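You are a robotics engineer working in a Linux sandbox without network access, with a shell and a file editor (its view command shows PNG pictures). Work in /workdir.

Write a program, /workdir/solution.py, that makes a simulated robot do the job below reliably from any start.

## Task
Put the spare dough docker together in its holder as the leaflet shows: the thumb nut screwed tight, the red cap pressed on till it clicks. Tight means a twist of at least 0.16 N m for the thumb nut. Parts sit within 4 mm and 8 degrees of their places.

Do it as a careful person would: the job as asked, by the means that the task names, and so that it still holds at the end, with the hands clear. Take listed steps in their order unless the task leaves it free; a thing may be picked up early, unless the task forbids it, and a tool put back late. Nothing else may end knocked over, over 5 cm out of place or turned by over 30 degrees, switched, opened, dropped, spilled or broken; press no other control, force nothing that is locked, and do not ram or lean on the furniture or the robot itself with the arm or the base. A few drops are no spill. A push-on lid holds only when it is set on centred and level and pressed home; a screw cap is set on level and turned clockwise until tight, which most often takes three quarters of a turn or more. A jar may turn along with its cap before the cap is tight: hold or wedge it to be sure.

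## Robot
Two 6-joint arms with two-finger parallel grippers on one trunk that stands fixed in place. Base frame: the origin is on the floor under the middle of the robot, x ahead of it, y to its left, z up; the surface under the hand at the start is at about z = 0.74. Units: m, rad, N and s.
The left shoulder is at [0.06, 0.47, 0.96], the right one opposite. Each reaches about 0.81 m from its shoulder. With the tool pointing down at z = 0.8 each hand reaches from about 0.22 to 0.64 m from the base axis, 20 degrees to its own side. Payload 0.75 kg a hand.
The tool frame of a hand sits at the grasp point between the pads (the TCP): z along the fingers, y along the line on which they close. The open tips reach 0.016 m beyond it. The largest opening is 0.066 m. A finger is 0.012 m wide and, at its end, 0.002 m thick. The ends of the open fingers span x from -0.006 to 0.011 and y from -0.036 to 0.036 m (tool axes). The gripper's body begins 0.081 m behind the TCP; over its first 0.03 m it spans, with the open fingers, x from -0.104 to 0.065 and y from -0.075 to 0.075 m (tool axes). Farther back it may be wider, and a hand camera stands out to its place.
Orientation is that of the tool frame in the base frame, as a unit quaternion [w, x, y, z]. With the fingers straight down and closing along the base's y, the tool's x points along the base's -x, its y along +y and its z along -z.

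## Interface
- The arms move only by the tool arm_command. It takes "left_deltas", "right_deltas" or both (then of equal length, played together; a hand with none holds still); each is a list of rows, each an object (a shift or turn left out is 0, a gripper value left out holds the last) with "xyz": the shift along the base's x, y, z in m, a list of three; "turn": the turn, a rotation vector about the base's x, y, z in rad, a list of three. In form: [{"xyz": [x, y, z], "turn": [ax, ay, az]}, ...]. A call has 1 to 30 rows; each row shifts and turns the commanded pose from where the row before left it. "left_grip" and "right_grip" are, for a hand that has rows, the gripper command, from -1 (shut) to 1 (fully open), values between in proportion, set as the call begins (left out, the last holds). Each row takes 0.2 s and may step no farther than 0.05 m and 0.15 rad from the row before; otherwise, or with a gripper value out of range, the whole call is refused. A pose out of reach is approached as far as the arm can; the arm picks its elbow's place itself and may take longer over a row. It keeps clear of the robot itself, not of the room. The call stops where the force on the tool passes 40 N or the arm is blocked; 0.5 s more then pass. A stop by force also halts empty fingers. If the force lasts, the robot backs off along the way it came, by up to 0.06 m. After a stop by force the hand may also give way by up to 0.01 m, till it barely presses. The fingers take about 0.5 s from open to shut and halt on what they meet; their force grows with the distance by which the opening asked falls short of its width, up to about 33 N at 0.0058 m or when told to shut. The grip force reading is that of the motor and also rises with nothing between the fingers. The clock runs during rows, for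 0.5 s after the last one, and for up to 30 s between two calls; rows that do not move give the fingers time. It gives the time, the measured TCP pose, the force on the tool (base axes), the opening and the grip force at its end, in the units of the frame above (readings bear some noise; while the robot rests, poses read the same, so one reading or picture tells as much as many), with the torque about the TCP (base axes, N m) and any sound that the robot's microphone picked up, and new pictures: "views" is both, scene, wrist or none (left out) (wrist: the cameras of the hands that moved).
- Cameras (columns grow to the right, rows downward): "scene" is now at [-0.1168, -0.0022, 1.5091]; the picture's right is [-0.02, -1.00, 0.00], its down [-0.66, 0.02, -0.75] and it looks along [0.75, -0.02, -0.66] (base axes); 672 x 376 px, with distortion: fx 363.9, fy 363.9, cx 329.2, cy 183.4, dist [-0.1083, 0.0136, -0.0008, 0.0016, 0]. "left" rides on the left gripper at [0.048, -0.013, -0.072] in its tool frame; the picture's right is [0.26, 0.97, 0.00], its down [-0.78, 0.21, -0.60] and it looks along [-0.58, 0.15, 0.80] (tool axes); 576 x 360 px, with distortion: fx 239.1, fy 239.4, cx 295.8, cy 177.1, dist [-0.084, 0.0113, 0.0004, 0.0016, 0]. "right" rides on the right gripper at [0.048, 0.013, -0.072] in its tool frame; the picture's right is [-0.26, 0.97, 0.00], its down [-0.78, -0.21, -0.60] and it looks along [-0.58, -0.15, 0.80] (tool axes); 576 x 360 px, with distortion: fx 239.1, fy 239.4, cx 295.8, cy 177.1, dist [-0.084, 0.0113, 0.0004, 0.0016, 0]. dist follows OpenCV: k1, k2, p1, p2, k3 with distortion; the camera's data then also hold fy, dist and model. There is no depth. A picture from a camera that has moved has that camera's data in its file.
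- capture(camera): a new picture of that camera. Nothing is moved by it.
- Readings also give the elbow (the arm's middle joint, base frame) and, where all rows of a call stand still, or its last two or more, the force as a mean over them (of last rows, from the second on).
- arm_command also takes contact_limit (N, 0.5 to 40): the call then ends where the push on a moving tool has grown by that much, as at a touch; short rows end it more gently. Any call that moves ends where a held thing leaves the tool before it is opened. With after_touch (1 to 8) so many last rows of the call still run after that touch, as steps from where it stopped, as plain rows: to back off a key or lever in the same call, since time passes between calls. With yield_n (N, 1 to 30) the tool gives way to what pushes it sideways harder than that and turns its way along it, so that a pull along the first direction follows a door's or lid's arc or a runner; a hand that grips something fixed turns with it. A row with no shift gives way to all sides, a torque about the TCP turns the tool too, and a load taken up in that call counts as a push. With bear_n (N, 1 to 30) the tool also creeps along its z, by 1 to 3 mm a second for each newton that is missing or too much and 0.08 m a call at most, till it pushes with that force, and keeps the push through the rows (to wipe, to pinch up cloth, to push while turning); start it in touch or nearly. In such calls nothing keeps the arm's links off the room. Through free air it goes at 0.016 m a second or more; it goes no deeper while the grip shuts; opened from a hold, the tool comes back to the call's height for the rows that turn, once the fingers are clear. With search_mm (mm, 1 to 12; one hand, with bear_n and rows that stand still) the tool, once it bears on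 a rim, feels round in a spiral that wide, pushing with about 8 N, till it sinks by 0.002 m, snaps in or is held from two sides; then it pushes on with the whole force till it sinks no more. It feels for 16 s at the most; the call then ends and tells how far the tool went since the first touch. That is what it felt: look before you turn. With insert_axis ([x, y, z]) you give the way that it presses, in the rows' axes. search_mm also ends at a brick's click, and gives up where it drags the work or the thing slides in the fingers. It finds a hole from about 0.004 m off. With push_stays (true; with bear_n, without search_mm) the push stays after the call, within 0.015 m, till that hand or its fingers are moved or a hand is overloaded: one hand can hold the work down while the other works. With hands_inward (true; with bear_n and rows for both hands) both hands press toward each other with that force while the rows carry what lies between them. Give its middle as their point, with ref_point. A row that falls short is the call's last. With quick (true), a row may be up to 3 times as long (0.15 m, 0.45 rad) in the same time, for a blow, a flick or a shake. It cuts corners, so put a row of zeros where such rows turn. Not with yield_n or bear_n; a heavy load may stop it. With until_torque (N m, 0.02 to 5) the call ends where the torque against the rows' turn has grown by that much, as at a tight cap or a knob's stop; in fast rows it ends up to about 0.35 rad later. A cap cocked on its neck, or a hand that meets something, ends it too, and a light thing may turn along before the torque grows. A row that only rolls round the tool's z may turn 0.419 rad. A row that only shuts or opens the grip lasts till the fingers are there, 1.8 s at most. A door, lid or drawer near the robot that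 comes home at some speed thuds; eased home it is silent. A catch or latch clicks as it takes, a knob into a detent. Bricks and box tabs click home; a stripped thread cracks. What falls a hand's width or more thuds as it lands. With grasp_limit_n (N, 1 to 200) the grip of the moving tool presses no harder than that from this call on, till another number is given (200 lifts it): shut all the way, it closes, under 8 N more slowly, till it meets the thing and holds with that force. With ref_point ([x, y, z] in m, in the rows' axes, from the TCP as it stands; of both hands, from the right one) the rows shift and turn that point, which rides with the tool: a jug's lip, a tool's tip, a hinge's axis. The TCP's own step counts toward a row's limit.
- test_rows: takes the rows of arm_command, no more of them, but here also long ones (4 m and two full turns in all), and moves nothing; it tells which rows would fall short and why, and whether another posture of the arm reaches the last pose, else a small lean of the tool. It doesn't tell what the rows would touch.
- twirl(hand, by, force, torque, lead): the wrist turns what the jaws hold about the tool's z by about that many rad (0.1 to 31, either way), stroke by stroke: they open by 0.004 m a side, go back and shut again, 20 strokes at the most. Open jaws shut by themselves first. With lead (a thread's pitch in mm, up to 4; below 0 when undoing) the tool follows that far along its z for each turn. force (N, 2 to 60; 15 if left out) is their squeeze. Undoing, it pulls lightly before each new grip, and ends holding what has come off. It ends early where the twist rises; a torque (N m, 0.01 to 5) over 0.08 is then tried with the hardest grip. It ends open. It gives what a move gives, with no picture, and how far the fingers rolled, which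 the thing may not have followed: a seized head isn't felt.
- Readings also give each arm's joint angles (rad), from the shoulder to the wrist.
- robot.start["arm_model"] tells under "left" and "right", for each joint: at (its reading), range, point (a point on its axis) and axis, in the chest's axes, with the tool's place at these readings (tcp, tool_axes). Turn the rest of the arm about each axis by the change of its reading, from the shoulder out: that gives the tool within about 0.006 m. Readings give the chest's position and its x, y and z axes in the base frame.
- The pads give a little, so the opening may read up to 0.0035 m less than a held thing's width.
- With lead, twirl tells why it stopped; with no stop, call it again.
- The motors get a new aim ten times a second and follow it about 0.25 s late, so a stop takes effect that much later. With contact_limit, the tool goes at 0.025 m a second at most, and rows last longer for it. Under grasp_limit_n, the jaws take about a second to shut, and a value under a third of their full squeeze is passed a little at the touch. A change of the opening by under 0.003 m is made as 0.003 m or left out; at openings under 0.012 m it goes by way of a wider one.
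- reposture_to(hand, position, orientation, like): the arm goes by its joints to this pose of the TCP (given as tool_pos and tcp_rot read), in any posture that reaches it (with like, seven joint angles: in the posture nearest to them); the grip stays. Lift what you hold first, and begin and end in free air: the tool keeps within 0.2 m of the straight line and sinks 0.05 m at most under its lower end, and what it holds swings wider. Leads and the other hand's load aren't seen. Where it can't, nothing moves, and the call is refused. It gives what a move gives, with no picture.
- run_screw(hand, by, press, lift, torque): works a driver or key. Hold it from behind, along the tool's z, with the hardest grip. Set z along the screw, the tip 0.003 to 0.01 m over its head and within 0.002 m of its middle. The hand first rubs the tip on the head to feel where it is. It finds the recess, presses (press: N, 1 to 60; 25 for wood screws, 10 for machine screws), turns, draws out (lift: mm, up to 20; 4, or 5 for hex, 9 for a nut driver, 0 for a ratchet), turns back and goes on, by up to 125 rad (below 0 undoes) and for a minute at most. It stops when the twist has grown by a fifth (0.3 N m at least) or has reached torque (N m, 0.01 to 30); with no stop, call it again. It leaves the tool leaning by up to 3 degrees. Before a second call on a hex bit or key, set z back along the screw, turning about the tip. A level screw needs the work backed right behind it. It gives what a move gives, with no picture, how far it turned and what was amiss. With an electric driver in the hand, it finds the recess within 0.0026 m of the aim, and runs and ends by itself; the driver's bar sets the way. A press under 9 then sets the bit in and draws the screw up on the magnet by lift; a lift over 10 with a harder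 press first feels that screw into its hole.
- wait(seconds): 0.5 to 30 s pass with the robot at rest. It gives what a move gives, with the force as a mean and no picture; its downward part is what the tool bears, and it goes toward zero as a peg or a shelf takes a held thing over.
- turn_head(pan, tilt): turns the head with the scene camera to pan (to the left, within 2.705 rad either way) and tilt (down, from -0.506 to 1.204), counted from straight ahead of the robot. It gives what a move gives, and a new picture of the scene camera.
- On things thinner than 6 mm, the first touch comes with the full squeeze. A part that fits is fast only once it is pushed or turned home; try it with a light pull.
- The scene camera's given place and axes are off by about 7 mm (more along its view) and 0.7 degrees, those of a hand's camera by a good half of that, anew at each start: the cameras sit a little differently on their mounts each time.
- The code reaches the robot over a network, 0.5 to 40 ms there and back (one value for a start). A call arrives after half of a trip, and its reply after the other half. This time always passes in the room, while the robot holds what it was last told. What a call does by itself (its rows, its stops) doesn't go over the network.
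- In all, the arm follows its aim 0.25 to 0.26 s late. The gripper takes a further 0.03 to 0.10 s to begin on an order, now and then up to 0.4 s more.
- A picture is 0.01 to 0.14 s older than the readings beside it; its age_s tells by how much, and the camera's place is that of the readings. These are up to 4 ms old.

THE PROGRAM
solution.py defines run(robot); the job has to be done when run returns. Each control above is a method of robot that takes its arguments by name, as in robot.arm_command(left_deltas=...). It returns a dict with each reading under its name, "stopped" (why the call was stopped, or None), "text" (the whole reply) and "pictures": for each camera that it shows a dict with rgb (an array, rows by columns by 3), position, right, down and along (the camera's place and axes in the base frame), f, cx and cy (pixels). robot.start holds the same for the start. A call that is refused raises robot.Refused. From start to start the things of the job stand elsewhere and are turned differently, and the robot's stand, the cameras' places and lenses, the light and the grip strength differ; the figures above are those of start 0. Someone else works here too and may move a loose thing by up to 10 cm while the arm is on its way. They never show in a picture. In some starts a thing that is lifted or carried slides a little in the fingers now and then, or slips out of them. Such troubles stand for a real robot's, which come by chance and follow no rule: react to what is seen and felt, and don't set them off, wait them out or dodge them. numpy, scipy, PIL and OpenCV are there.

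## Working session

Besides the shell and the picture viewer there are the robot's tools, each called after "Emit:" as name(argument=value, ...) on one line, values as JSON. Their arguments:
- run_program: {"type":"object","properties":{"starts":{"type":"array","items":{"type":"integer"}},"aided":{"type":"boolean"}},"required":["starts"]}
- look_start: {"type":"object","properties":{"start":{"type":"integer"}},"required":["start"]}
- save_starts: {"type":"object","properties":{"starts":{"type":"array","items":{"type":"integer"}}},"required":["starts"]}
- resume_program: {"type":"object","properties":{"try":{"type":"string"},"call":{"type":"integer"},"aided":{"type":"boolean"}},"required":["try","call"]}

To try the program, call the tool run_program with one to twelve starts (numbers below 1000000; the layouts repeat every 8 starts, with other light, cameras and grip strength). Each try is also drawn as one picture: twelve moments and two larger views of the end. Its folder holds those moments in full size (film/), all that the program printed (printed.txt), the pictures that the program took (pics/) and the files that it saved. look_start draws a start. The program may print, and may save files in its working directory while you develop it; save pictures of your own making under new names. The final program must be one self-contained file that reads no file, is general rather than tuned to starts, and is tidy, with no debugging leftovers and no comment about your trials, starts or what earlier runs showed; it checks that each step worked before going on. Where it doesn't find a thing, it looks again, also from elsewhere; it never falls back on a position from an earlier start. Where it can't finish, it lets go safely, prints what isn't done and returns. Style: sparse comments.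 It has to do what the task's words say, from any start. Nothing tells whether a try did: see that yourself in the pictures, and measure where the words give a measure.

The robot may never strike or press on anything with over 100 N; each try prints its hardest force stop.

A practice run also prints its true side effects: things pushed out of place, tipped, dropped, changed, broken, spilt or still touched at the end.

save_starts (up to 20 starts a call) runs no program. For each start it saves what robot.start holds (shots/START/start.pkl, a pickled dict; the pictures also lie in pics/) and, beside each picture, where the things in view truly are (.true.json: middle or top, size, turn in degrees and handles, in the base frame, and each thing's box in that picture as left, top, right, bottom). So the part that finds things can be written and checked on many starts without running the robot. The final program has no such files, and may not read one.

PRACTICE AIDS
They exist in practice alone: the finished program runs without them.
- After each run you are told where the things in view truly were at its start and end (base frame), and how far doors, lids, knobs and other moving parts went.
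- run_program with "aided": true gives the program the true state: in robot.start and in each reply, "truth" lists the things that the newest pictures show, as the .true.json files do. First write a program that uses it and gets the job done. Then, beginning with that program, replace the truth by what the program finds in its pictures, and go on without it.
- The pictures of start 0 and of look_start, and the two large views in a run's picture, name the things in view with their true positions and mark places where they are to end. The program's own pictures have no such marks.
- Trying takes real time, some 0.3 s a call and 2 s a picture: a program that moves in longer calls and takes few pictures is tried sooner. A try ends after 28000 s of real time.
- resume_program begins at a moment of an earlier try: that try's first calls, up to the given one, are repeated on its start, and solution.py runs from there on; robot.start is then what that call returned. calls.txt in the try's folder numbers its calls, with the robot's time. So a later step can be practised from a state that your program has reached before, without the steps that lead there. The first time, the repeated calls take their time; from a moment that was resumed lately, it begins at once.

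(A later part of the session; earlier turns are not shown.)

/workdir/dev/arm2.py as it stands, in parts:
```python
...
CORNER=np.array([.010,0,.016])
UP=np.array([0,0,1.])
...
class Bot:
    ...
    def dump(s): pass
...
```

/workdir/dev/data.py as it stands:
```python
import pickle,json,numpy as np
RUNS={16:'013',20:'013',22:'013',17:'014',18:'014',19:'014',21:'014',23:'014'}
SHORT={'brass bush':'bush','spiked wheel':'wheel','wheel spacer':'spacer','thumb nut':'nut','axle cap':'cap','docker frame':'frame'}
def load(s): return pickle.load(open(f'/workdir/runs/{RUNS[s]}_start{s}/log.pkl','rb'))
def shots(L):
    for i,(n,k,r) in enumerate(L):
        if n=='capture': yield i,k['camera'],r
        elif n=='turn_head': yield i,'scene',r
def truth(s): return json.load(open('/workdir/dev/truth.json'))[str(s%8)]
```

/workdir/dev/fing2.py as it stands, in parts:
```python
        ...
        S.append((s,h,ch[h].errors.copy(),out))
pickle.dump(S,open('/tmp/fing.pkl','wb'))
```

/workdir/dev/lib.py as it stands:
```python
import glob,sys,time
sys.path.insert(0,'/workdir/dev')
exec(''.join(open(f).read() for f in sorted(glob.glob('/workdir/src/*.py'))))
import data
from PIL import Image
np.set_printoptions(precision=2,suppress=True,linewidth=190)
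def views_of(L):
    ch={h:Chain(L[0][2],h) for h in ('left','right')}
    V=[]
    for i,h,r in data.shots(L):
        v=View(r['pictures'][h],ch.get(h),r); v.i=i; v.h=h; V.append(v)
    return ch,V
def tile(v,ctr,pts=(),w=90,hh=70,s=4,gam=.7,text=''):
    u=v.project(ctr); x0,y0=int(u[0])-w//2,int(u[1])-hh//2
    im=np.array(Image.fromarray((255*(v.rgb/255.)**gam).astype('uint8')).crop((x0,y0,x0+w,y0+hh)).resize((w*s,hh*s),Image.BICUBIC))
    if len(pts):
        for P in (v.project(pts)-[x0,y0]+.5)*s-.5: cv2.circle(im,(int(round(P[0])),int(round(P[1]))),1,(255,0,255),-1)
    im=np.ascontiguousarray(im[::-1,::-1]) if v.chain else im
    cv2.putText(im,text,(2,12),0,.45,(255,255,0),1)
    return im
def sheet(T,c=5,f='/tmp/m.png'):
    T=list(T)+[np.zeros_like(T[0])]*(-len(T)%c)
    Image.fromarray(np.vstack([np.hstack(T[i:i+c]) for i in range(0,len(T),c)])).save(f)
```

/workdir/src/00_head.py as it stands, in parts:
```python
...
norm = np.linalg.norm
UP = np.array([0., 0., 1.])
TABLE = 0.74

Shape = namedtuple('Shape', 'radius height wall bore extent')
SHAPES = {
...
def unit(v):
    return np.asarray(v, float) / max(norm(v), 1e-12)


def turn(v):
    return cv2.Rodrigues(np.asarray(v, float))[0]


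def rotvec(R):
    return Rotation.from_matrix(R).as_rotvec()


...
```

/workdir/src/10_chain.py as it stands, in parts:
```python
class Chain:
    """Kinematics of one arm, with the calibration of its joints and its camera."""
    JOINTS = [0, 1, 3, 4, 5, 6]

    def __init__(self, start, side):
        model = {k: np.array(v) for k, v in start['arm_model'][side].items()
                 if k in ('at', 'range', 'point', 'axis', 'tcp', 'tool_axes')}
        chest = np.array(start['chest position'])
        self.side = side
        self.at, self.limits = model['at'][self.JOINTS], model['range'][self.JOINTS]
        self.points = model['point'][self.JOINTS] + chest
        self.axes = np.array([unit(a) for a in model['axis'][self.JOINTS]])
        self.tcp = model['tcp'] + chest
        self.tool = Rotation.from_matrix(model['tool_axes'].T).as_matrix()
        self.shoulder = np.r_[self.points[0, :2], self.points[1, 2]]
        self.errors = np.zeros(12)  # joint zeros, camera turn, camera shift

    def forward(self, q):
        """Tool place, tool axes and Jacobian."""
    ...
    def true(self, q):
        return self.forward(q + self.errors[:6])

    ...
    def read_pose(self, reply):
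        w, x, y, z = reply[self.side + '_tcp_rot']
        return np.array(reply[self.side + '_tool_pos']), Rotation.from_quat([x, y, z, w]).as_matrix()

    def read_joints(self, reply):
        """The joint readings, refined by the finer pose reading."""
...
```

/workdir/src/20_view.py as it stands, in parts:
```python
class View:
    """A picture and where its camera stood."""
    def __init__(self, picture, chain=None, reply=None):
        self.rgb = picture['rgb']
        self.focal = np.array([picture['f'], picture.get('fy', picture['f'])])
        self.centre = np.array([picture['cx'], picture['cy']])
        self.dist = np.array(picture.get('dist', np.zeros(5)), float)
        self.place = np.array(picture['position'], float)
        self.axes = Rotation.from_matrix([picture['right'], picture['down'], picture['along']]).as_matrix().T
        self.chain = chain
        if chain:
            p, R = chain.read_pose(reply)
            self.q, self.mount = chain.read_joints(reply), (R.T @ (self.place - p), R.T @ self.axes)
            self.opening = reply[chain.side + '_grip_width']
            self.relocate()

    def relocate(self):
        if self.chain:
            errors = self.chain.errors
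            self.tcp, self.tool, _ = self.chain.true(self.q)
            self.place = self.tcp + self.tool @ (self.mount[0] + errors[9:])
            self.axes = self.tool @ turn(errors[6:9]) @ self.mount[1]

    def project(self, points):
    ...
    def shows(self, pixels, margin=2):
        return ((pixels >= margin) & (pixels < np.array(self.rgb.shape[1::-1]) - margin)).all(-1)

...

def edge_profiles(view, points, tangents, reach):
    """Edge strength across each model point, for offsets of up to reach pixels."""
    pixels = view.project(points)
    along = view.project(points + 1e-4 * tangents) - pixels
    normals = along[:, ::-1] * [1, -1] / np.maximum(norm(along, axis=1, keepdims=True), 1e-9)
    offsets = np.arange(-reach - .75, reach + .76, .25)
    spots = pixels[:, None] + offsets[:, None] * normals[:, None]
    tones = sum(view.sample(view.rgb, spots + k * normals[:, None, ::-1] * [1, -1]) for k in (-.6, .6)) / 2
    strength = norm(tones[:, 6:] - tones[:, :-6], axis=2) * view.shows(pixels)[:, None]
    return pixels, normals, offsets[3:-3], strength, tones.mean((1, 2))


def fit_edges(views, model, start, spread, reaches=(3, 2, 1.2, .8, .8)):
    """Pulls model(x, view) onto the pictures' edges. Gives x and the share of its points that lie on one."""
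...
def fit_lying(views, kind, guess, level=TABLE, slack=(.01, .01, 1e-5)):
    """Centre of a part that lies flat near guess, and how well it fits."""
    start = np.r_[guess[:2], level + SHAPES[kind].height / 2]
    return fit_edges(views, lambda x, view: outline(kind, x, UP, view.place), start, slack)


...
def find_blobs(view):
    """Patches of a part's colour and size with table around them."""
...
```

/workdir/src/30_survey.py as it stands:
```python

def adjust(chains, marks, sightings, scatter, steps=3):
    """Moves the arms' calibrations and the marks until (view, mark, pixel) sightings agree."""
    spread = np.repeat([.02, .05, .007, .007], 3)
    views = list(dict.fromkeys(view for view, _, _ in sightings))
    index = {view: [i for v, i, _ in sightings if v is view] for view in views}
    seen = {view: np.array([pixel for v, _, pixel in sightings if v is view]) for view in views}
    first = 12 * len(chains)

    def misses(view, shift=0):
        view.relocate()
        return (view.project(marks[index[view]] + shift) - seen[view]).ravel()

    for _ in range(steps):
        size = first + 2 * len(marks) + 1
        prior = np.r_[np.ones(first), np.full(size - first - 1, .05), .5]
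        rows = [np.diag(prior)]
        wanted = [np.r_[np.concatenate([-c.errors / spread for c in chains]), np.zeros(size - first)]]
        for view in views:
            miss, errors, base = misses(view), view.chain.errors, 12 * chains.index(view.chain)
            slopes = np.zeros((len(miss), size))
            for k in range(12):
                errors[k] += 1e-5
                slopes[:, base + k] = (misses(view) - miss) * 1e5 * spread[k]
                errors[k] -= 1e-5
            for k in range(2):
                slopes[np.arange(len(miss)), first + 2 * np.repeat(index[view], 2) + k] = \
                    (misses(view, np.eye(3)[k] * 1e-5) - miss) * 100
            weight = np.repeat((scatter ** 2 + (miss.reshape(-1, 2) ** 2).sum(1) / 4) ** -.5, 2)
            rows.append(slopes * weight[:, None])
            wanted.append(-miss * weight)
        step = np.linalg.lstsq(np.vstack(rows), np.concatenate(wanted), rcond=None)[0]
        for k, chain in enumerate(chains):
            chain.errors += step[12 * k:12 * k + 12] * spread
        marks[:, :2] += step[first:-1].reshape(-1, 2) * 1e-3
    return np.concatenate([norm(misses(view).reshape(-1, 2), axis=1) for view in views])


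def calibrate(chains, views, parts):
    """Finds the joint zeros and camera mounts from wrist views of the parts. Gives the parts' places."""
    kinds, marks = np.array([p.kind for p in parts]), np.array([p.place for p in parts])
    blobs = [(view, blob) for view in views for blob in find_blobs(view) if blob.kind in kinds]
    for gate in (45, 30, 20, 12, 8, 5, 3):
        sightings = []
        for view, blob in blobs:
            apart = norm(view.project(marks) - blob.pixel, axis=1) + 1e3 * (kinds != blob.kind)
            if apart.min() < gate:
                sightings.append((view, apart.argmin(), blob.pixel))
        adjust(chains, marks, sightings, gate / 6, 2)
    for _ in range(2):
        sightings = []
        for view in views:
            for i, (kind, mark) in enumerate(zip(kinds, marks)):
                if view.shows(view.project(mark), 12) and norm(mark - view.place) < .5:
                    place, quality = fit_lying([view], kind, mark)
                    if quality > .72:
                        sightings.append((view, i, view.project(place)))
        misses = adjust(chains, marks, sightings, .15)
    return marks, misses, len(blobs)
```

```bash
cd /workdir && cat > /tmp/t.py <<'E'
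import sys; sys.path.insert(0,'/workdir/dev')
from lib import *
import pickle
S=pickle.load(open('/tmp/fing.pkl','rb'))
def mk(d):
    v=View.__new__(View); v.__dict__.update(d); v.chain=None; return v
S=[(s,h,e,[mk(d) for d in o]) for s,h,e,o in S]
def fingers(w,g):
    P=[];Tn=[]; w=w+g[5]
    for k in (-1,1):
        a=np.array([g[0],k*w/2,.016]); b=np.array([.010,k*w/2,.016]); c=np.array([.010,k*(w/2+g[1]),.016])
        for p,d,t in ((a,b-a,np.linspace(.2,.8,7)),(a,np.array([g[2],k*g[6],-1]),np.linspace(.002,.02,8)),(c,np.array([g[3],k*g[4],-1]),np.linspace(.002,.02,8))):
            P.append(p+t[:,None]*d); Tn.append(np.tile(unit(d),(len(t),1)))
    return np.vstack(P),np.vstack(Tn)
g=np.array([0,.0012,-.2,.2,.44,0,0.03])
for it in range(3):
  G=[];M=[]
  for s,h,e,vs in S:
    def model(x,v):
        P,T=fingers(v.opening,x[3:]); return P+x[:3],T
    x,q=fit_edges(vs[:1],model,np.r_[0,0,0,g],[.004]*3+[1e-6]*7,(8,5,3,2))
    x,q=fit_edges(vs,model,x,[.002]*3+[.001,.001,.1,.1,.1,.0005,.1],(3,2,1,1,.8))
    G.append(x)
    m=[]
    for v in vs:
        px,n,off,st,_=edge_profiles(v,*model(x,v),3); m.append(off[st.argmax(1)])
    M.append(m)
    if it==2: print(s,h,x[:3]*1e3,x[3:5]*1e3,x[5:8],round(x[8]*1e3,2),round(x[9],3),round(q,2))
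  g=np.median(G,0)[3:]
np.set_printoptions(precision=1,linewidth=300)
for j in (0,1):
  for k in range(3): print(np.median([m[k] for m in M[j::2]],0)[[0,6,7,10,14,15,22,23,29,30,33,37,38,45]])
np.set_printoptions(precision=4); print(g,np.mean(G[::2],0)[:3]*1e3,np.mean(G[1::2],0)[:3]*1e3)
E
python3 /tmp/t.py
```

```text
16 left [-1.93  0.07  0.58] [0.32 2.4 ] [-0.37  0.17  0.52] 0.77 0.105 0.88
16 right [-1.67  1.75 -0.42] [-0.03  0.58] [-0.3   0.23  0.37] -0.54 0.078 0.78
20 left [-1.57 -0.58 -0.19] [0.22 1.37] [-0.3   0.2   0.44] -0.16 0.085 0.72
20 right [-2.06 -0.11 -1.3 ] [0.2  2.03] [-0.38  0.18  0.5 ] 0.05 0.111 0.96
22 left [-0.73 -1.37 -1.84] [0.03 2.21] [-0.39  0.18  0.5 ] -0.11 0.111 0.87
22 right [-2.01  0.83 -0.06] [-0.33  0.18] [-0.32  0.24  0.33] 0.01 0.081 0.86
17 left [-0.27 -0.88 -0.18] [0.12 2.17] [-0.34  0.18  0.5 ] -0.35 0.094 1.0
17 right [-2.09  1.95 -0.85] [-0.16  1.14] [-0.36  0.2   0.43] -0.14 0.097 0.88
18 left [-2.4   0.13 -1.19] [0.04 1.21] [-0.33  0.2   0.43] 0.15 0.089 0.99
18 right [-1.18  1.66  0.64] [0.01 1.28] [-0.35  0.2   0.44] 0.26 0.099 0.78
19 left [-1.12 -0.85 -0.49] [0.01 1.82] [-0.37  0.19  0.48] -0.02 0.11 0.78
19 right [-1.87  0.32 -0.63] [0.12 1.59] [-0.32  0.2   0.45] 0.2 0.085 0.96
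21 left [-0.29 -0.57  1.43] [-0.15  2.1 ] [-0.36  0.19  0.48] 0.37 0.104 0.7
21 right [-0.34  0.3   0.68] [-0.09  1.05] [-0.35  0.21  0.41] -0.08 0.094 0.92
23 left [-0.5   0.93  1.02] [-0.1  1. ] [-0.32  0.21  0.4 ] -0.1 0.084 0.75
23 right [-2.38  0.15  0.  ] [0.04 2.7 ] [-0.36  0.16  0.56] 0.36 0.106 0.78
[-0.6 -0.5  0.2  0.4  0.2 -0.1 -0.1 -0.2 -0.2  0.1  0.1  0.1 -0.2  0. ]
[ 0.   0.  -0.2 -0.2 -0.1 -0.5 -0.4  0.   0.1  0.   0.   0.  -0.2 -0.1]
[ 0.   0.   0.   0.   0.   0.   0.2  0.   0.1  0.   0.  -0.1 -0.2 -0.2]
[ 0.4  0.2 -0.5 -0.5 -0.4 -0.1 -0.2  0.5  0.1 -0.2 -0.4 -0.4  0.   0. ]
[ 0.   0.   0.   0.   0.   0.1  0.2  0.  -0.1 -0.1 -0.1  0.   0.2  0.2]
[-0.1 -0.2  0.2  0.1  0.2  0.8  0.8 -0.4 -0.6  0.2  0.4  0.4 -0.2  0. ]
[ 0.      0.0015 -0.3493  0.201   0.4445 -0.      0.0955] [-1.1014 -0.3904 -0.1065] [-1.7009  0.8562 -0.2411]
```

```bash
cd /workdir && python3 - <<'E'
s=open('src/30_survey.py').read()
s=s.replace("def adjust(chains, marks, sightings, scatter, steps=3):","def adjust(chains, marks, sightings, scatter, free):")
s=s.replace("for _ in range(steps):","for _ in range(3):")
s=s.replace("""        size = first + 2 * len(marks) + 1
        prior = np.r_[np.ones(first), np.full(size - first - 1, .05), .5]
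        rows = [np.diag(prior)]
        wanted = [np.r_[np.concatenate([-c.errors / spread for c in chains]), np.zeros(size - first)]]
""","""        rows = [np.diag(np.r_[np.ones(first), np.full(size - first, .05)])]
        wanted = [-c.errors / spread * (np.arange(12) < free) for c in chains] + [np.zeros(size - first)]
""")
s=s.replace("    first = 12 * len(chains)\n","    first = 12 * len(chains)\n    size = first + 2 * len(marks)\n")
s=s.replace("for k in range(12):","for k in range(free):").replace("step[first:-1]","step[first:]")
s=s.replace("gate / 6, 2)","gate / 6, 12)").replace("sightings, .15)","sightings, .15, 9)")
s=s.replace("""    for _ in range(2):
        sightings = []
""","""    for _ in range(2):
        for chain in chains:
            centre_on_fingers(chain, [view for view in views if view.chain is chain])
        sightings = []
""")
s=s.replace('''def calibrate(''','''def centre_on_fingers(chain, views):
    """Sets the camera's shift on its mount so that the fingertips appear where they are."""
    def model(shift, view):
        points, tangents = fingertips(view.opening)
        return view.tcp + (points + shift) @ view.tool.T, tangents @ view.tool.T

    shift, _ = fit_edges(views, model, np.zeros(3), [.004] * 3, (8, 5, 3, 2, 1, .8))
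    chain.errors[9:] -= shift
    for view in views:
        view.relocate()


def calibrate(''')
open('src/30_survey.py','w').write(s)
s=open('src/20_view.py').read()
s=s.replace('''def edge_profiles(''','''def fingertips(opening):
    """Points and tangents along the fingertips' outlines, in tool axes."""
    points, tangents = [], []
    for side in (-1, 1):
        for origin, run in (([-.0014, 0, .016], [.01, 0, 0]), ([-.0014, 0, .016], [-.007, .0019, -.02]),
                            ([.0086, .0015, .016], [.004, .0089, -.02])):
            line = np.add(origin, [0, opening / 2, 0]) + np.linspace(.15, .85, 8)[:, None] * run
            points.append(line * [1, side, 1])
            tangents.append(np.tile(unit(run) * [1, side, 1], (8, 1)))
    return np.vstack(points), np.vstack(tangents)


def edge_profiles(''')
open('src/20_view.py','w').write(s)
E
cat > /tmp/t.py <<'E'
import sys; sys.path.insert(0,'/workdir/dev')
from lib import *
import pickle
tiles=[]; C={}
for s in data.RUNS:
    ch,V=views_of(data.load(s)); T=[t for t in data.truth(s) if t['kind']!='frame']
    B=find_blobs(V[0])
    B=[b for b in B if min(norm(np.array(t['c'])-b.place) for t in T if t['kind']==b.kind)<.035]
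    W=[v for v in V if v.h=='left'][:9]+[v for v in V if v.h=='right'][:9]
    t0=time.time(); marks,mis,n=calibrate(list(ch.values()),W,B)
    print(s,len(B),n,len(mis),'med %.2f p90 %.2f'%(np.median(mis),np.percentile(mis,90)),'t %.1f'%(time.time()-t0))
    for c in ch.values(): print('    ',np.degrees(c.errors[:9]),c.errors[9:]*1e3)
    C[s]=({h:c.errors for h,c in ch.items()},[(b.kind,m) for b,m in zip(B,marks)])
pickle.dump(C,open('dev/cal.pkl','wb'))
E
python3 /tmp/t.py
cat >> dev/lib.py <<'E'
def calibrated(s):
    import pickle
    E,marks=pickle.load(open('/workdir/dev/cal.pkl','rb'))[s]
    ch,V=views_of(data.load(s))
    for h in ch: ch[h].errors[:]=E[h]
    for v in V: v.relocate()
    return ch,V,marks
E
```

```text
16 15 196 100 med 0.24 p90 0.56 t 3.4
     [ 0.71  0.    0.05 -3.02 -0.52 -1.71  0.35  0.43 -0.3 ] [ 4.5   1.09 -2.12]
     [ 0.35  0.51 -0.67 -0.22 -0.71  5.55 -0.13  0.1  -1.71] [ 6.99 -2.69 -0.52]
20 15 233 95 med 0.26 p90 0.53 t 3.4
     [ 1.87  0.16 -0.1  -4.25  0.75  0.02  0.1   0.06  0.66] [13.28  2.2  -9.21]
     [ 0.46 -0.06  0.65 -2.12  1.96  2.36  0.32 -0.33  0.05] [-1.73 -2.89  0.76]
22 15 169 82 med 0.25 p90 0.50 t 3.2
     [ 0.06 -0.09  0.25 -1.62 -0.25 -0.32  0.05 -0.21 -0.14] [-0.07 -0.05 -9.64]
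     [ 1.44 -0.07  0.16 -2.52 -2.33 -2.56 -0.01 -0.24 -0.75] [-2.09 -4.42  5.75]
17 15 192 112 med 0.26 p90 0.64 t 3.6
     [ 0.18 -0.31  0.48  0.06  0.72  0.63 -0.07 -0.43  0.48] [ 2.65  0.34 -6.7 ]
     [ 1.51  0.47 -0.25 -5.26  1.52  0.69 -0.33 -0.12 -1.21] [-1.7   0.69  0.41]
18 15 198 96 med 0.19 p90 0.50 t 3.3
     [-0.32 -0.34  0.41 -0.49  0.24 -1.81 -0.02  0.28 -0.06] [ 5.89  1.44 -5.02]
     [ 2.55  0.4  -0.53 -5.82 -1.43  3.54 -0.36 -0.31 -0.37] [-2.11  2.54 -4.78]
19 15 181 84 med 0.16 p90 0.60 t 3.4
     [-0.38  0.5  -0.27 -1.55  3.71  1.27 -0.23 -0.4   0.1 ] [-8.03  1.81  7.98]
     [ 1.69  0.42 -0.24 -2.16 -1.28 -1.71 -0.16 -0.5   0.18] [ 3.84  5.26 -1.24]
21 15 174 88 med 0.20 p90 0.46 t 3.2
     [-0.14  0.04 -0.27 -0.72  0.62 -1.27  0.11  0.28  0.07] [-3.51 -1.09  3.62]
     [-0.55 -0.31  0.02  2.91 -1.34  1.25 -0.27 -0.17 -0.08] [-1.02 -2.33 -5.04]
23 15 201 107 med 0.21 p90 0.46 t 3.4
     [-0.78 -0.38  0.09  2.7  -0.46  2.94  0.07 -0.02 -1.01] [-0.63 -2.78 -1.92]
     [ 0.32  0.31 -0.29 -1.52 -0.11 -2.73 -0.   -0.11  0.35] [-4.77 -3.92  1.12]
```

```bash
cd /workdir && cat > src/30_survey.py <<'E'


def adjust(chains, marks, sightings, scatter):
    """Moves the calibrations and the marks till they explain the sightings; gives the misses in pixels.

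    sightings[view] lists (mark, pixel); a mark is an index into marks or a point in tool axes.
    """
    spread = np.repeat([.02, .05, .007, .007], 3)
    first = 12 * len(chains)
    size = first + 2 * len(marks)

    def misses(view, shift=0):
        view.relocate()
        points = [view.tcp + view.tool @ m if np.ndim(m) else marks[m] + shift for m, _ in sightings[view]]
        return (view.project(points) - [pixel for _, pixel in sightings[view]]).ravel()

    views = [view for view in sightings if sightings[view]]
    for _ in range(3):
        rows = [np.diag(np.r_[np.ones(first), np.full(size - first, .05)])]
        wanted = [-c.errors / spread for c in chains] + [np.zeros(size - first)]
        for view in views:
            miss, errors = misses(view), view.chain.errors
            slopes = np.zeros((len(miss), size))
            for k in range(12):
                errors[k] += 1e-5
                slopes[:, 12 * chains.index(view.chain) + k] = (misses(view) - miss) * 1e5 * spread[k]
                errors[k] -= 1e-5
            columns = first + 2 * np.repeat([0 if np.ndim(m) else m for m, _ in sightings[view]], 2)
            for k in range(2):
                slopes[np.arange(len(miss)), columns + k] = (misses(view, np.eye(3)[k] * 1e-5) - miss) * 100
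            weight = np.repeat((scatter ** 2 + (miss.reshape(-1, 2) ** 2).sum(1) / 4) ** -.5, 2)
            rows.append(slopes * weight[:, None])
            wanted.append(-miss * weight)
        step = np.linalg.lstsq(np.vstack(rows), np.concatenate(wanted), rcond=None)[0]
        for k, chain in enumerate(chains):
            chain.errors += step[12 * k:12 * k + 12] * spread
        marks[:, :2] += step[first:].reshape(-1, 2) * 1e-3
    return {view: norm(misses(view).reshape(-1, 2), axis=1) if sightings[view] else np.zeros(0) for view in sightings}


def sight_fingers(view):
    sightings = []
    for side in (-1, 1):
        points, tangents = fingertip(side, view.opening)
        corner = CORNER + [0, side * view.opening / 2, 0]
        shift, quality = fit_edges([view], lambda x, _: (view.tcp + (points + x) @ view.tool.T, tangents @ view.tool.T),
                                   np.zeros(3), [.004, .004, 1e-5], (8, 5, 3, 2, 1))
        if quality > .6:
            sightings.append((corner, view.project(view.tcp + view.tool @ (corner + shift))))
    return sightings


def calibrate(chains, views, parts):
    """Finds the joint zeros and camera mounts from wrist views of the parts. Gives the parts' places."""
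    kinds, marks = np.array([p.kind for p in parts]), np.array([p.place for p in parts])
    blobs = {view: find_blobs(view) for view in views}
    for gate in (45, 30, 20, 12, 8, 5, 3):
        sightings = {view: [] for view in views}
        for view in views:
            for blob in blobs[view]:
                apart = norm(view.project(marks) - blob.pixel, axis=1) + 1e3 * (kinds != blob.kind)
                if apart.min() < gate:
                    sightings[view].append((apart.argmin(), blob.pixel))
        for view in adjust(chains, marks, sightings, gate / 6):
            view.relocate()
    for _ in range(2):
        sightings = {view: sight_fingers(view) for view in views}
        for view in views:
            for i, (kind, mark) in enumerate(zip(kinds, marks)):
                if view.shows(view.project(mark), 12) and norm(mark - view.place) < .5:
                    place, quality = fit_lying([view], kind, mark)
                    if quality > .72:
                        sightings[view].append((i, view.project(place)))
        misses = adjust(chains, marks, sightings, .15)
    return marks, np.concatenate(list(misses.values())), len(blobs)
E
python3 - <<'E'
s=open('src/20_view.py').read()
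a=s.index('def fingertips('); b=s.index('def edge_profiles(')
s=s[:a]+'''def fingertip(side, opening):
    """Points and tangents along the outline of a fingertip, in tool axes."""
    origins = CORNER + [[0, opening / 2, 0], [-.01, opening / 2, 0], [0, opening / 2 + .0015, 0]]
    runs = np.array([[-.01, 0, 0], [-.007, .0019, -.02], [.004, .0089, -.02]])
    points = origins[:, None] + np.linspace(.15, .85, 8)[:, None] * runs[:, None]
    return points.reshape(-1, 3) * [1, side, 1], np.repeat([unit(run) for run in runs], 8, 0) * [1, side, 1]


'''+s[b:]
open('src/20_view.py','w').write(s)
s=open('src/00_head.py').read()
s=s.replace("TABLE = 0.74\n","TABLE = 0.74\nCORNER = np.array([.0086, 0, .016])  # the fingertips' lower corner, in tool axes\n")
open('src/00_head.py','w').write(s)
E
python3 /tmp/t.py
```

```text
16 15 18 139 med 0.26 p90 1.06 t 3.1
     [ 0.66  0.09 -0.04 -3.01 -0.47 -1.34  0.29  0.4   0.08] [ 4.8   1.1  -2.46]
     [ 0.42  0.45 -0.67 -0.26 -0.72  3.94 -0.13  0.15 -0.06] [ 6.13 -1.36  0.52]
20 15 18 133 med 0.28 p90 1.02 t 3.2
     [ 1.93  0.08 -0.1  -4.29  0.76 -0.79  0.12  0.14 -0.19] [12.66  1.73 -8.37]
     [ 0.42 -0.03  0.62 -2.12  1.97  2.36  0.31 -0.35  0.04] [-1.61 -2.91  0.51]
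22 15 18 118 med 0.27 p90 1.05 t 3.1
     [ 0.05 -0.    0.19 -1.61 -0.24 -0.87  0.03 -0.26 -0.7 ] [  0.16  -0.72 -10.25]
     [ 1.46 -0.06  0.16 -2.52 -2.33 -2.95 -0.02 -0.25 -0.34] [-2.13 -4.21  5.75]
17 15 18 149 med 0.28 p90 1.02 t 3.5
     [ 0.19 -0.35  0.5   0.06  0.71 -0.26 -0.08 -0.43 -0.39] [ 2.56 -0.35 -6.64]
     [ 1.53  0.5  -0.24 -5.27  1.52 -0.54 -0.36 -0.11  0.05] [-2.32  1.41  0.12]
18 15 18 131 med 0.25 p90 0.77 t 3.3
     [-0.32 -0.31  0.38 -0.49  0.26 -1.46 -0.01  0.29  0.28] [ 5.98  1.87 -5.21]
     [ 2.56  0.42 -0.54 -5.83 -1.43  3.34 -0.38 -0.31 -0.17] [-2.21  2.59 -4.8 ]
19 15 18 119 med 0.23 p90 0.89 t 3.4
     [-0.39  0.48 -0.22 -1.52  3.69  0.84 -0.22 -0.42 -0.32] [-8.02  1.38  7.99]
     [ 1.69  0.44 -0.24 -2.15 -1.27 -1.17 -0.17 -0.52 -0.37] [ 4.19  4.84 -1.45]
21 15 18 122 med 0.29 p90 1.18 t 3.2
     [-0.16  0.08 -0.28 -0.72  0.63 -1.44  0.1   0.26 -0.1 ] [-3.38 -1.4   3.21]
     [-0.55 -0.31  0.02  2.91 -1.34  0.83 -0.25 -0.17  0.34] [-1.1  -1.81 -4.99]
23 15 18 141 med 0.21 p90 1.35 t 3.5
     [-0.77 -0.35  0.12  2.71 -0.49  3.82  0.07 -0.05 -0.12] [-0.36 -2.17 -2.21]
     [ 0.3   0.38 -0.32 -1.5  -0.11 -2.49 -0.01 -0.11  0.11] [-4.62 -4.02  0.31]
```

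```bash
cd /workdir && cat > /tmp/t2.py <<'E'
import sys; sys.path.insert(0,'/workdir/dev')
from lib import *
np.set_printoptions(precision=1)
for s in (16,21,23):
    ch,V,marks=calibrated(s)
    for h in ch:
        print(s,h,' | '.join(f"{v.opening*1e3:.0f} "+' '.join(str(px-v.project(v.tcp+v.tool@c)) for c,px in sight_fingers(v)) for v in [v for v in V if v.h==h][:11]))
E
python3 /tmp/t2.py
```

```text
16 left 66 [0.1 0.1] [0.4 0.9] | 66 [ 0.6 -0.1] [1.1 0.5] | 66 [0.5 0. ] [0.9 0.6] | 66 [-1.1 -0.6] [-0.3 -0.1] | 20 [-1.2 -1.2] [-1.1 -0.9] | 20 [-1.1 -0.1] [-1.   0.2] | 66 [-0.4 -0.6] [ 0.3 -0. ] | 66 [-0.5 -0.5] [ 0.1 -0.1] | 66 [-0.2  0.4] [0.4 1. ] | 43 [-0.6 -0.4] [0.2 0.5] | 43 [-1.4 -0.6] [-0.6  0.2]
16 right 66 [ 1.4 -1.8] [ 0.6 -1.1] | 66 [ 1.9 -1.2] [ 0.6 -0.2] | 66 [ 1.8 -0.5] [0.3 0.1] | 66 [ 0.2 -0.1] [-1.8  0.7] | 20 [-0.2  0.1] [-0.8  0. ] | 20 [0.1 0.2] [-0.6  0.2] | 66 [ 1.3 -0.7] [-0.   0.2] | 66 [ 1.9 -1.2] [ 0.4 -0.3] | 66 [ 1.9 -1.9] [ 0.7 -0.9] | 43 [ 0.9 -1.9] [-0.1 -1.2] | 43 [ 0.9 -0.9] [-0.4 -0.1]
21 left 66 [1.1 0. ] [1.5 0.6] | 66 [1.7 0.8] [2.  1.1] | 66 [1.  1.4] | 66 [-1.7 -1. ] [-0.6 -0.4] | 20 [-0.9 -0.9] [-0.4 -0.6] | 20 [-0.6 -0.5] [-0.3 -0.3] | 66 [-0.6 -0.1] [0.  0.4] | 66 [-0.2 -1.5] [ 1.  -0.7] | 66 [0.2 0.2] [1.2 0.6] | 43 [-1.4 -0.5] [-0.6  0. ] | 43 [-1.4 -0.6] [-0.3 -0.2]
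21 right 66 [-0.2 -1.2] [ 0.1 -0.9] | 66 [-0.3 -1. ] [-0.1 -0.7] | 66 [-0.  -1.2] [ 0.5 -1.1] | 66 [-0.9  0.7] [-1.6  1. ] | 20 [-0.1  0.3] [-0.3  0.2] | 20 [0.1 0.2] [-0.2 -0. ] | 66 [0.8 0.1] [0.9 0.6] | 66 [ 0.5 -0.1] [-0.1  0.5] | 66 [ 0.2 -1.1] [ 0.2 -0.7] | 43 [-0.2 -0.9] [ 0.3 -0.8] | 43 [-0.1 -0.5] [-0.  -0.7]
23 left 66 [0.8 0.1] [0.4 0.2] | 66 [-0.2  0.2] [-0.4 -0.1] | 66 [-0.  -0.1] [-0.5 -0.2] | 66 [2.  1.2] [1. 1.] | 19 [1.8 0.9] [1.6 0.9] | 19 [1.6 1. ] [1.5 1. ] | 66 [-0.4  0.5] [-1.2  0.3] | 66 [ 0.4 -0.4] [-0.1 -0.6] | 66 [ 0.2 -0.7] [ 0.7 -0.5] | 43 [ 0.8 -0.5] [ 0.4 -0.5] | 43 [ 0.8 -0. ] [ 0.3 -0.1]
23 right 66 [-1.9  1.6] [-1.   0.8] | 66 [-1.1  1.1] [-0.6  0.5] | 66 [-0.2  2. ] [0.3 1.7] | 66 [ 0.1 -0. ] [ 1.5 -0.4] | 20 [-0.2 -0.2] [ 0.2 -0.7] | 20 [ 0.7 -0. ] [ 1.2 -0.5] | 66 [-1.2  0.1] [-0.  -0.5] | 66 [-1.2  0.9] [0.5 0.1] | 66 [-1.8  2. ] [-1.2  1.4] | 43 [-0.2  0.6] [ 0.4 -0.1] | 43 [-0.3  0.8] [0.6 0.1]
```

```bash
cd /workdir && cat > /tmp/t2.py <<'E'
import sys; sys.path.insert(0,'/workdir/dev')
from lib import *
np.set_printoptions(precision=1)
for s in (21,23):
    ch,V,marks=calibrated(s)
    for h in ch:
        W=[v for v in V if v.h==h][:9]
        for v in W: print(s,h,v.mount[0]*1e3,rotvec(v.mount[1]@W[0].mount[1].T)*1e3,np.degrees(v.q).round(), ' '.join(str(px) for c,px in sight_fingers(v)))
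L=data.load(21); r=L[6][2]; print({k:v for k,v in r['pictures']['left'].items() if k!='rgb'}); print(r['left_tcp_rot'],r['left_tool_pos'],r['left_joint angles'])
E
python3 /tmp/t2.py
```

```text
21 left [ 49.  -12.4 -72. ] [0. 0. 0.] [ 42. -17. 125. -11.  61.  47.] [220.6 108.2] [384.7 148.7]
21 left [ 48.8 -12.3 -72.1] [-1.6  0.6 -1.9] [ 64.  16.  86. -14.  72.  68.] [220.7 108.2] [384.7 148.7]
21 left [ 48.6 -12.4 -72.1] [ 0.1  1.  -0.3] [ 46.  22.  78. -16.  67.  50.] [384.7 148.7]
21 left [ 49.1 -13.2 -72.1] [2.7 1.3 0.3] [  0.  15.  88.  20.  74. -84.] [220.7 108.3] [384.7 148.7]
21 left [ 49.2 -13.2 -72.2] [ 1.   1.  -1.7] [ 33.  14.  86.  13.  58. -32.] [281.5 122.6] [331.6 135.1]
21 left [ 49.2 -13.  -72.1] [ 1.4 -0.9 -1.4] [56. 20. 80. -3. 51.  7.] [281.5 122.6] [331.6 135.1]
21 left [ 48.9 -13.  -72. ] [ 0.5  0.2 -0.3] [40.  2. 84. -1. 89. 10.] [220.7 108.2] [384.7 148.7]
21 left [ 49.5 -12.9 -72.1] [ 0.4  0.6 -0.6] [ 11.   4. 134.  40.  19. -60.] [220.7 108.2] [384.7 148.7]
21 left [ 49.1 -12.5 -72.3] [ 1.5 -0.3 -1.2] [ 59.  12. 122. -43.  43. 100.] [220.7 108.2] [384.7 148.6]
21 right [ 48.3  13.5 -72.1] [0. 0. 0.] [ 42. -17. 125. -12.  61.  47.] [219.7 138.6] [372.1  99.4]
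21 right [ 48.1  13.4 -72.2] [-0.   1.4 -0.4] [ 64.  16.  85. -14.  73.  68.] [219.8 138.6] [372.1  99.4]
21 right [ 48.3  13.6 -72.3] [ 0.2  0.7 -1. ] [ 45.  21.  78. -15.  67.  50.] [219.8 138.6] [372.1  99.4]
21 right [ 47.7  12.8 -72. ] [ 1.4 -0.6 -1.5] [  0.  15.  88.  20.  74. -85.] [219.8 138.5] [372.2  99.3]
21 right [ 47.7  13.3 -72.1] [ 0.8  0.8 -2.1] [ 34.  14.  86.  13.  58. -32.] [269.2 125.4] [315.6 113.2]
21 right [ 47.6  13.2 -72. ] [-1.1  1.1 -0. ] [56. 20. 80. -4. 51.  7.] [269.1 125.5] [315.5 113.2]
21 right [ 47.8  13.6 -72.4] [-0.9 -1.  -0.6] [40.  3. 83. -1. 89. 11.] [220.1 138.4] [371.7  99.5]
21 right [ 47.7  13.4 -72. ] [-0.2 -0.  -0.6] [ 10.   4. 134.  40.  19. -60.] [220.1 138.5] [371.7  99.5]
21 right [ 48.1  13.5 -72.2] [-0.4  2.   0.1] [ 59.  12. 123. -43.  43. 100.] [220.1 138.5] [371.7  99.6]
23 left [ 48.1 -13.1 -71.8] [0. 0. 0.] [ 42. -17. 125. -12.  61.  47.] [227.4 108. ] [381.2 146.4]
23 left [ 48.  -13.3 -71.8] [ 1.7  0.7 -1.2] [ 64.  16.  86. -14.  72.  68.] [227.4 108.1] [381.2 146.4]
23 left [ 48.  -13.4 -71.6] [ 0.9  1.1 -0.7] [ 46.  22.  78. -15.  67.  50.] [227.4 108.1] [381.2 146.4]
23 left [ 47.8 -12.6 -71.7] [ 0.5 -0.6 -0.7] [  0.  15.  88.  20.  75. -85.] [227.4 108.1] [381.2 146.4]
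23 left [ 48.1 -12.4 -71.8] [ 1.4 -1.8 -0.4] [ 34.  14.  86.  12.  57. -31.] [285.2 121.9] [330.5 133.3]
23 left [ 47.9 -12.4 -71.8] [ 2.  -0.3 -0.2] [56. 20. 80. -3. 51.  7.] [285.2 122. ] [330.5 133.4]
23 left [ 47.8 -13.4 -71.5] [ 1.7 -0.2 -0.7] [40.  3. 83. -1. 89. 11.] [227.5 108. ] [381.3 146.3]
23 left [ 48.3 -13.2 -71.4] [ 1.1 -1.2 -1.4] [ 11.   4. 133.  39.  19. -59.] [227.4 108.1] [381.2 146.3]
23 left [ 48.5 -13.3 -72.1] [ 0.5  0.4 -1.2] [ 59.  12. 122. -43.  43. 101.] [227.5 108.1] [381.2 146.4]
23 right [ 48.9  12.1 -72.6] [0. 0. 0.] [ 42. -17. 125. -11.  62.  47.] [220.4 138.2] [384.1  96.6]
23 right [ 48.9  12.3 -72.2] [-1.4 -0.4  0.1] [ 64.  16.  86. -14.  73.  68.] [220.3 138.2] [384.1  96.6]
23 right [ 48.3  12.6 -72.5] [-1.1  0.6  1.3] [ 46.  22.  78. -15.  67.  50.] [220.3 138.2] [384.1  96.7]
23 right [ 49.1  13.1 -72.4] [-1.   0.5  2.3] [  0.  15.  88.  20.  74. -84.] [220.4 138.1] [384.1  96.7]
23 right [ 49.3  12.7 -72.4] [-2.2  0.   0.3] [ 34.  14.  86.  12.  58. -31.] [273.1 124.3] [323.6 111.2]
23 right [ 49.   13.2 -72.5] [-0.6  2.   0.6] [56. 20. 80. -4. 51.  7.] [273.2 124.4] [323.7 111.2]
23 right [ 49.2  12.4 -72.5] [-2.3  1.3  0.9] [40.  3. 83. -1. 89. 10.] [220.5 138.1] [384.   96.7]
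23 right [ 49.1  12.6 -72.9] [-0.2  0.8  0.9] [ 11.   4. 134.  40.  18. -60.] [220.6 138.1] [384.   96.7]
23 right [ 48.7  12.  -72.5] [-0.7 -0.9  0.2] [ 59.  12. 122. -43.  43. 100.] [220.5 138.1] [384.   96.6]Traceback (most recent call last):
  File "/tmp/t2.py", line 9, in <module>
    L=data.load(21); r=L[6][2]; print({k:v for k,v in r['pictures']['left'].items() if k!='rgb'}); print(r['left_tcp_rot'],r['left_tool_pos'],r['left_joint angles'])
                                                      ~~~~~~~~~~~~~^^^^^^^^
KeyError: 'left'
```

```bash
cd /workdir && cat > /tmp/t2.py <<'E'
import sys; sys.path.insert(0,'/workdir/dev')
from lib import *
np.set_printoptions(precision=2)
for s in (16,21,23,19):
  out=[]
  for mode in 'abcd':
    L=data.load(s); ch,V,M=calibrated(s)
    B=[Blob(k,None,m) for k,m in M]
    W=[v for v in V if v.h=='left'][:9]+[v for v in V if v.h=='right'][:9]
    for h in ch:
        X=[v for v in W if v.h==h]
        mt=np.mean([v.mount[0] for v in X],0),Rotation.from_matrix([v.mount[1] for v in X]).mean().as_matrix()
        d=[]
        for v in X:
            r=L[v.i][2]; raw=np.array(r[h+'_joint angles'])[Chain.JOINTS]
            d.append(ch[h].read_pose(r)[0]-ch[h].forward(raw)[0])
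            if mode!='a': v.mount=mt
            if mode=='c': v.q=raw
            if mode=='d':
                c=r['pictures'][h]; Rc=Rotation.from_matrix([c['right'],c['down'],c['along']]).as_matrix().T
                R=Rc@mt[1].T; p=c['position']-R@mt[0]
                place,axes,J=ch[h].forward(raw); weight=np.repeat([3,.4],3)
                miss=np.r_[p-place,rotvec(R@axes.T)]*weight
                v.q=raw+np.linalg.lstsq(np.vstack([J*weight[:,None],np.eye(6)]),np.r_[miss,np.zeros(6)],rcond=None)[0]
            v.relocate()
        if mode=='a': print(h,'pose-fk',np.mean(d,0)*1e3,np.std(d,0)*1e3)
    marks,mis,n=calibrate(list(ch.values()),W,B)
    out.append((np.percentile(mis,[50,75,90]),len(mis)))
  print(s,out)
L=data.load(21); r=L[7][2]; print({k:v for k,v in list(r['pictures'].values())[0].items() if k!='rgb'}); print(r['left_tcp_rot'],r['left_tool_pos'],r['left_joint angles'])
E
python3 /tmp/t2.py
```

```text
left pose-fk [ 0.08 -0.06  0.14] [0.25 0.12 0.27]
right pose-fk [-0.05 -0.19 -0.05] [0.25 0.2  0.21]
16 [(array([0.26, 0.52, 1.08]), 139), (array([0.13, 0.2 , 0.3 ]), 140), (array([0.17, 0.27, 0.42]), 138), (array([0.16, 0.23, 0.33]), 140)]
left pose-fk [ 0.07 -0.04  0.11] [0.27 0.26 0.34]
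right pose-fk [-0.01  0.16  0.13] [0.26 0.28 0.25]
21 [(array([0.29, 0.54, 1.18]), 122), (array([0.13, 0.26, 0.41]), 123), (array([0.21, 0.34, 0.44]), 124), (array([0.14, 0.22, 0.34]), 123)]
left pose-fk [-0.01  0.18 -0.06] [0.21 0.19 0.43]
right pose-fk [ 0.12  0.28 -0.05] [0.21 0.43 0.2 ]
23 [(array([0.21, 0.51, 1.35]), 141), (array([0.16, 0.27, 0.42]), 142), (array([0.22, 0.44, 0.7 ]), 143), (array([0.18, 0.29, 0.39]), 142)]
left pose-fk [-0.16 -0.04 -0.04] [0.25 0.23 0.23]
right pose-fk [-0.16 -0.05 -0.01] [0.28 0.2  0.46]
19 [(array([0.23, 0.58, 0.89]), 119), (array([0.15, 0.29, 0.56]), 118), (array([0.16, 0.46, 0.77]), 118), (array([0.14, 0.31, 0.51]), 120)]
{'position': array([0.23, 0.07, 1.04]), 'right': array([-0.24,  0.97, -0.06]), 'down': array([0.6 , 0.2 , 0.78]), 'along': array([ 0.76,  0.15, -0.63]), 'f': 239.1, 'cx': 295.8, 'cy': 177.1, 'fy': 239.4, 'dist': array([-0.08,  0.01,  0.  ,  0.  ,  0.  ]), 'model': 'radial', 'age_s': 0.038}
[0.13, 0.002, 0.992, 0.0] [0.2991, 0.0805, 0.9792] [1.121, 0.274, 0.0, 1.499, -0.244, 1.264, 1.18]
```

```bash
cd /workdir && python3 - <<'E'
s=open('src/20_view.py').read()
s=s.replace("""        self.place = np.array(picture['position'], float)
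        self.axes = Rotation.from_matrix([picture['right'], picture['down'], picture['along']]).as_matrix().T
        self.chain = chain
        if chain:
            p, R = chain.read_pose(reply)
            self.q, self.mount = chain.read_joints(reply), (R.T @ (self.place - p), R.T @ self.axes)
            self.opening = reply[chain.side + '_grip_width']
            self.relocate()

    def relocate(self):
        if self.chain:
            errors = self.chain.errors
            self.tcp, self.tool, _ = self.chain.true(self.q)
            self.place = self.tcp + self.tool @ (self.mount[0] + errors[9:])
            self.axes = self.tool @ turn(errors[6:9]) @ self.mount[1]
""","""        self.place, self.axes = camera_pose(picture)
        self.chain = chain
        if chain:
            self.q, self.opening = chain.read_joints(reply), reply[chain.side + '_grip_width']
            self.relocate()

    def relocate(self):
        errors, (shift, axes) = self.chain.errors, self.chain.mount
        self.tcp, self.tool, _ = self.chain.true(self.q)
        self.place = self.tcp + self.tool @ (shift + errors[9:])
        self.axes = self.tool @ turn(errors[6:9]) @ axes
""")
open('src/20_view.py','w').write(s)
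s=open('src/10_chain.py').read()
s=s.replace("""        self.errors = np.zeros(12)""","""        (p, R), (place, axes) = self.read_pose(start), camera_pose(start['pictures'][side])
        self.mount = R.T @ (place - p), R.T @ axes
        self.errors = np.zeros(12)""")
s=s.replace('''class Chain:''','''def camera_pose(picture):
    axes = Rotation.from_matrix([picture['right'], picture['down'], picture['along']]).as_matrix().T
    return np.array(picture['position'], float), axes


class Chain:''')
open('src/10_chain.py','w').write(s)
s=open('dev/lib.py').read()
s=s.replace("for v in V: v.relocate()","for v in V:\n        if v.chain: v.relocate()")
open('dev/lib.py','w').write(s)
E
python3 /tmp/t.py | grep med; cat > /tmp/t2.py <<'E'
import sys; sys.path.insert(0,'/workdir/dev')
from lib import *
tiles=[]
for s in (16,21,23):
    ch,V,M=calibrated(s); y=[t for t in data.truth(s) if t['kind']=='frame'][0]['c'][1]
    tip=np.array([.535,y,.924])
    for h in ch:
        W=[v for v in V if v.h==h and v.shows(v.project(tip),10)]
        W.sort(key=lambda v:norm(v.place-tip))
        for v in W[:4]: tiles.append(tile(v,tip-.015*UP,[tip],w=50,hh=110,s=3,gam=.8,text='%.0f'%(norm(v.place-tip)*1e3)))
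sheet(tiles,c=8)
E
python3 /tmp/t2.py
```

```text
16 15 18 140 med 0.13 p90 0.29 t 3.3
20 15 18 133 med 0.18 p90 0.59 t 3.4
22 15 18 118 med 0.13 p90 0.39 t 3.1
17 15 18 147 med 0.17 p90 0.50 t 3.4
18 15 18 131 med 0.16 p90 0.39 t 3.3
19 15 18 118 med 0.15 p90 0.56 t 3.3
21 15 18 123 med 0.13 p90 0.41 t 3.2
23 15 18 142 med 0.16 p90 0.42 t 3.4
```

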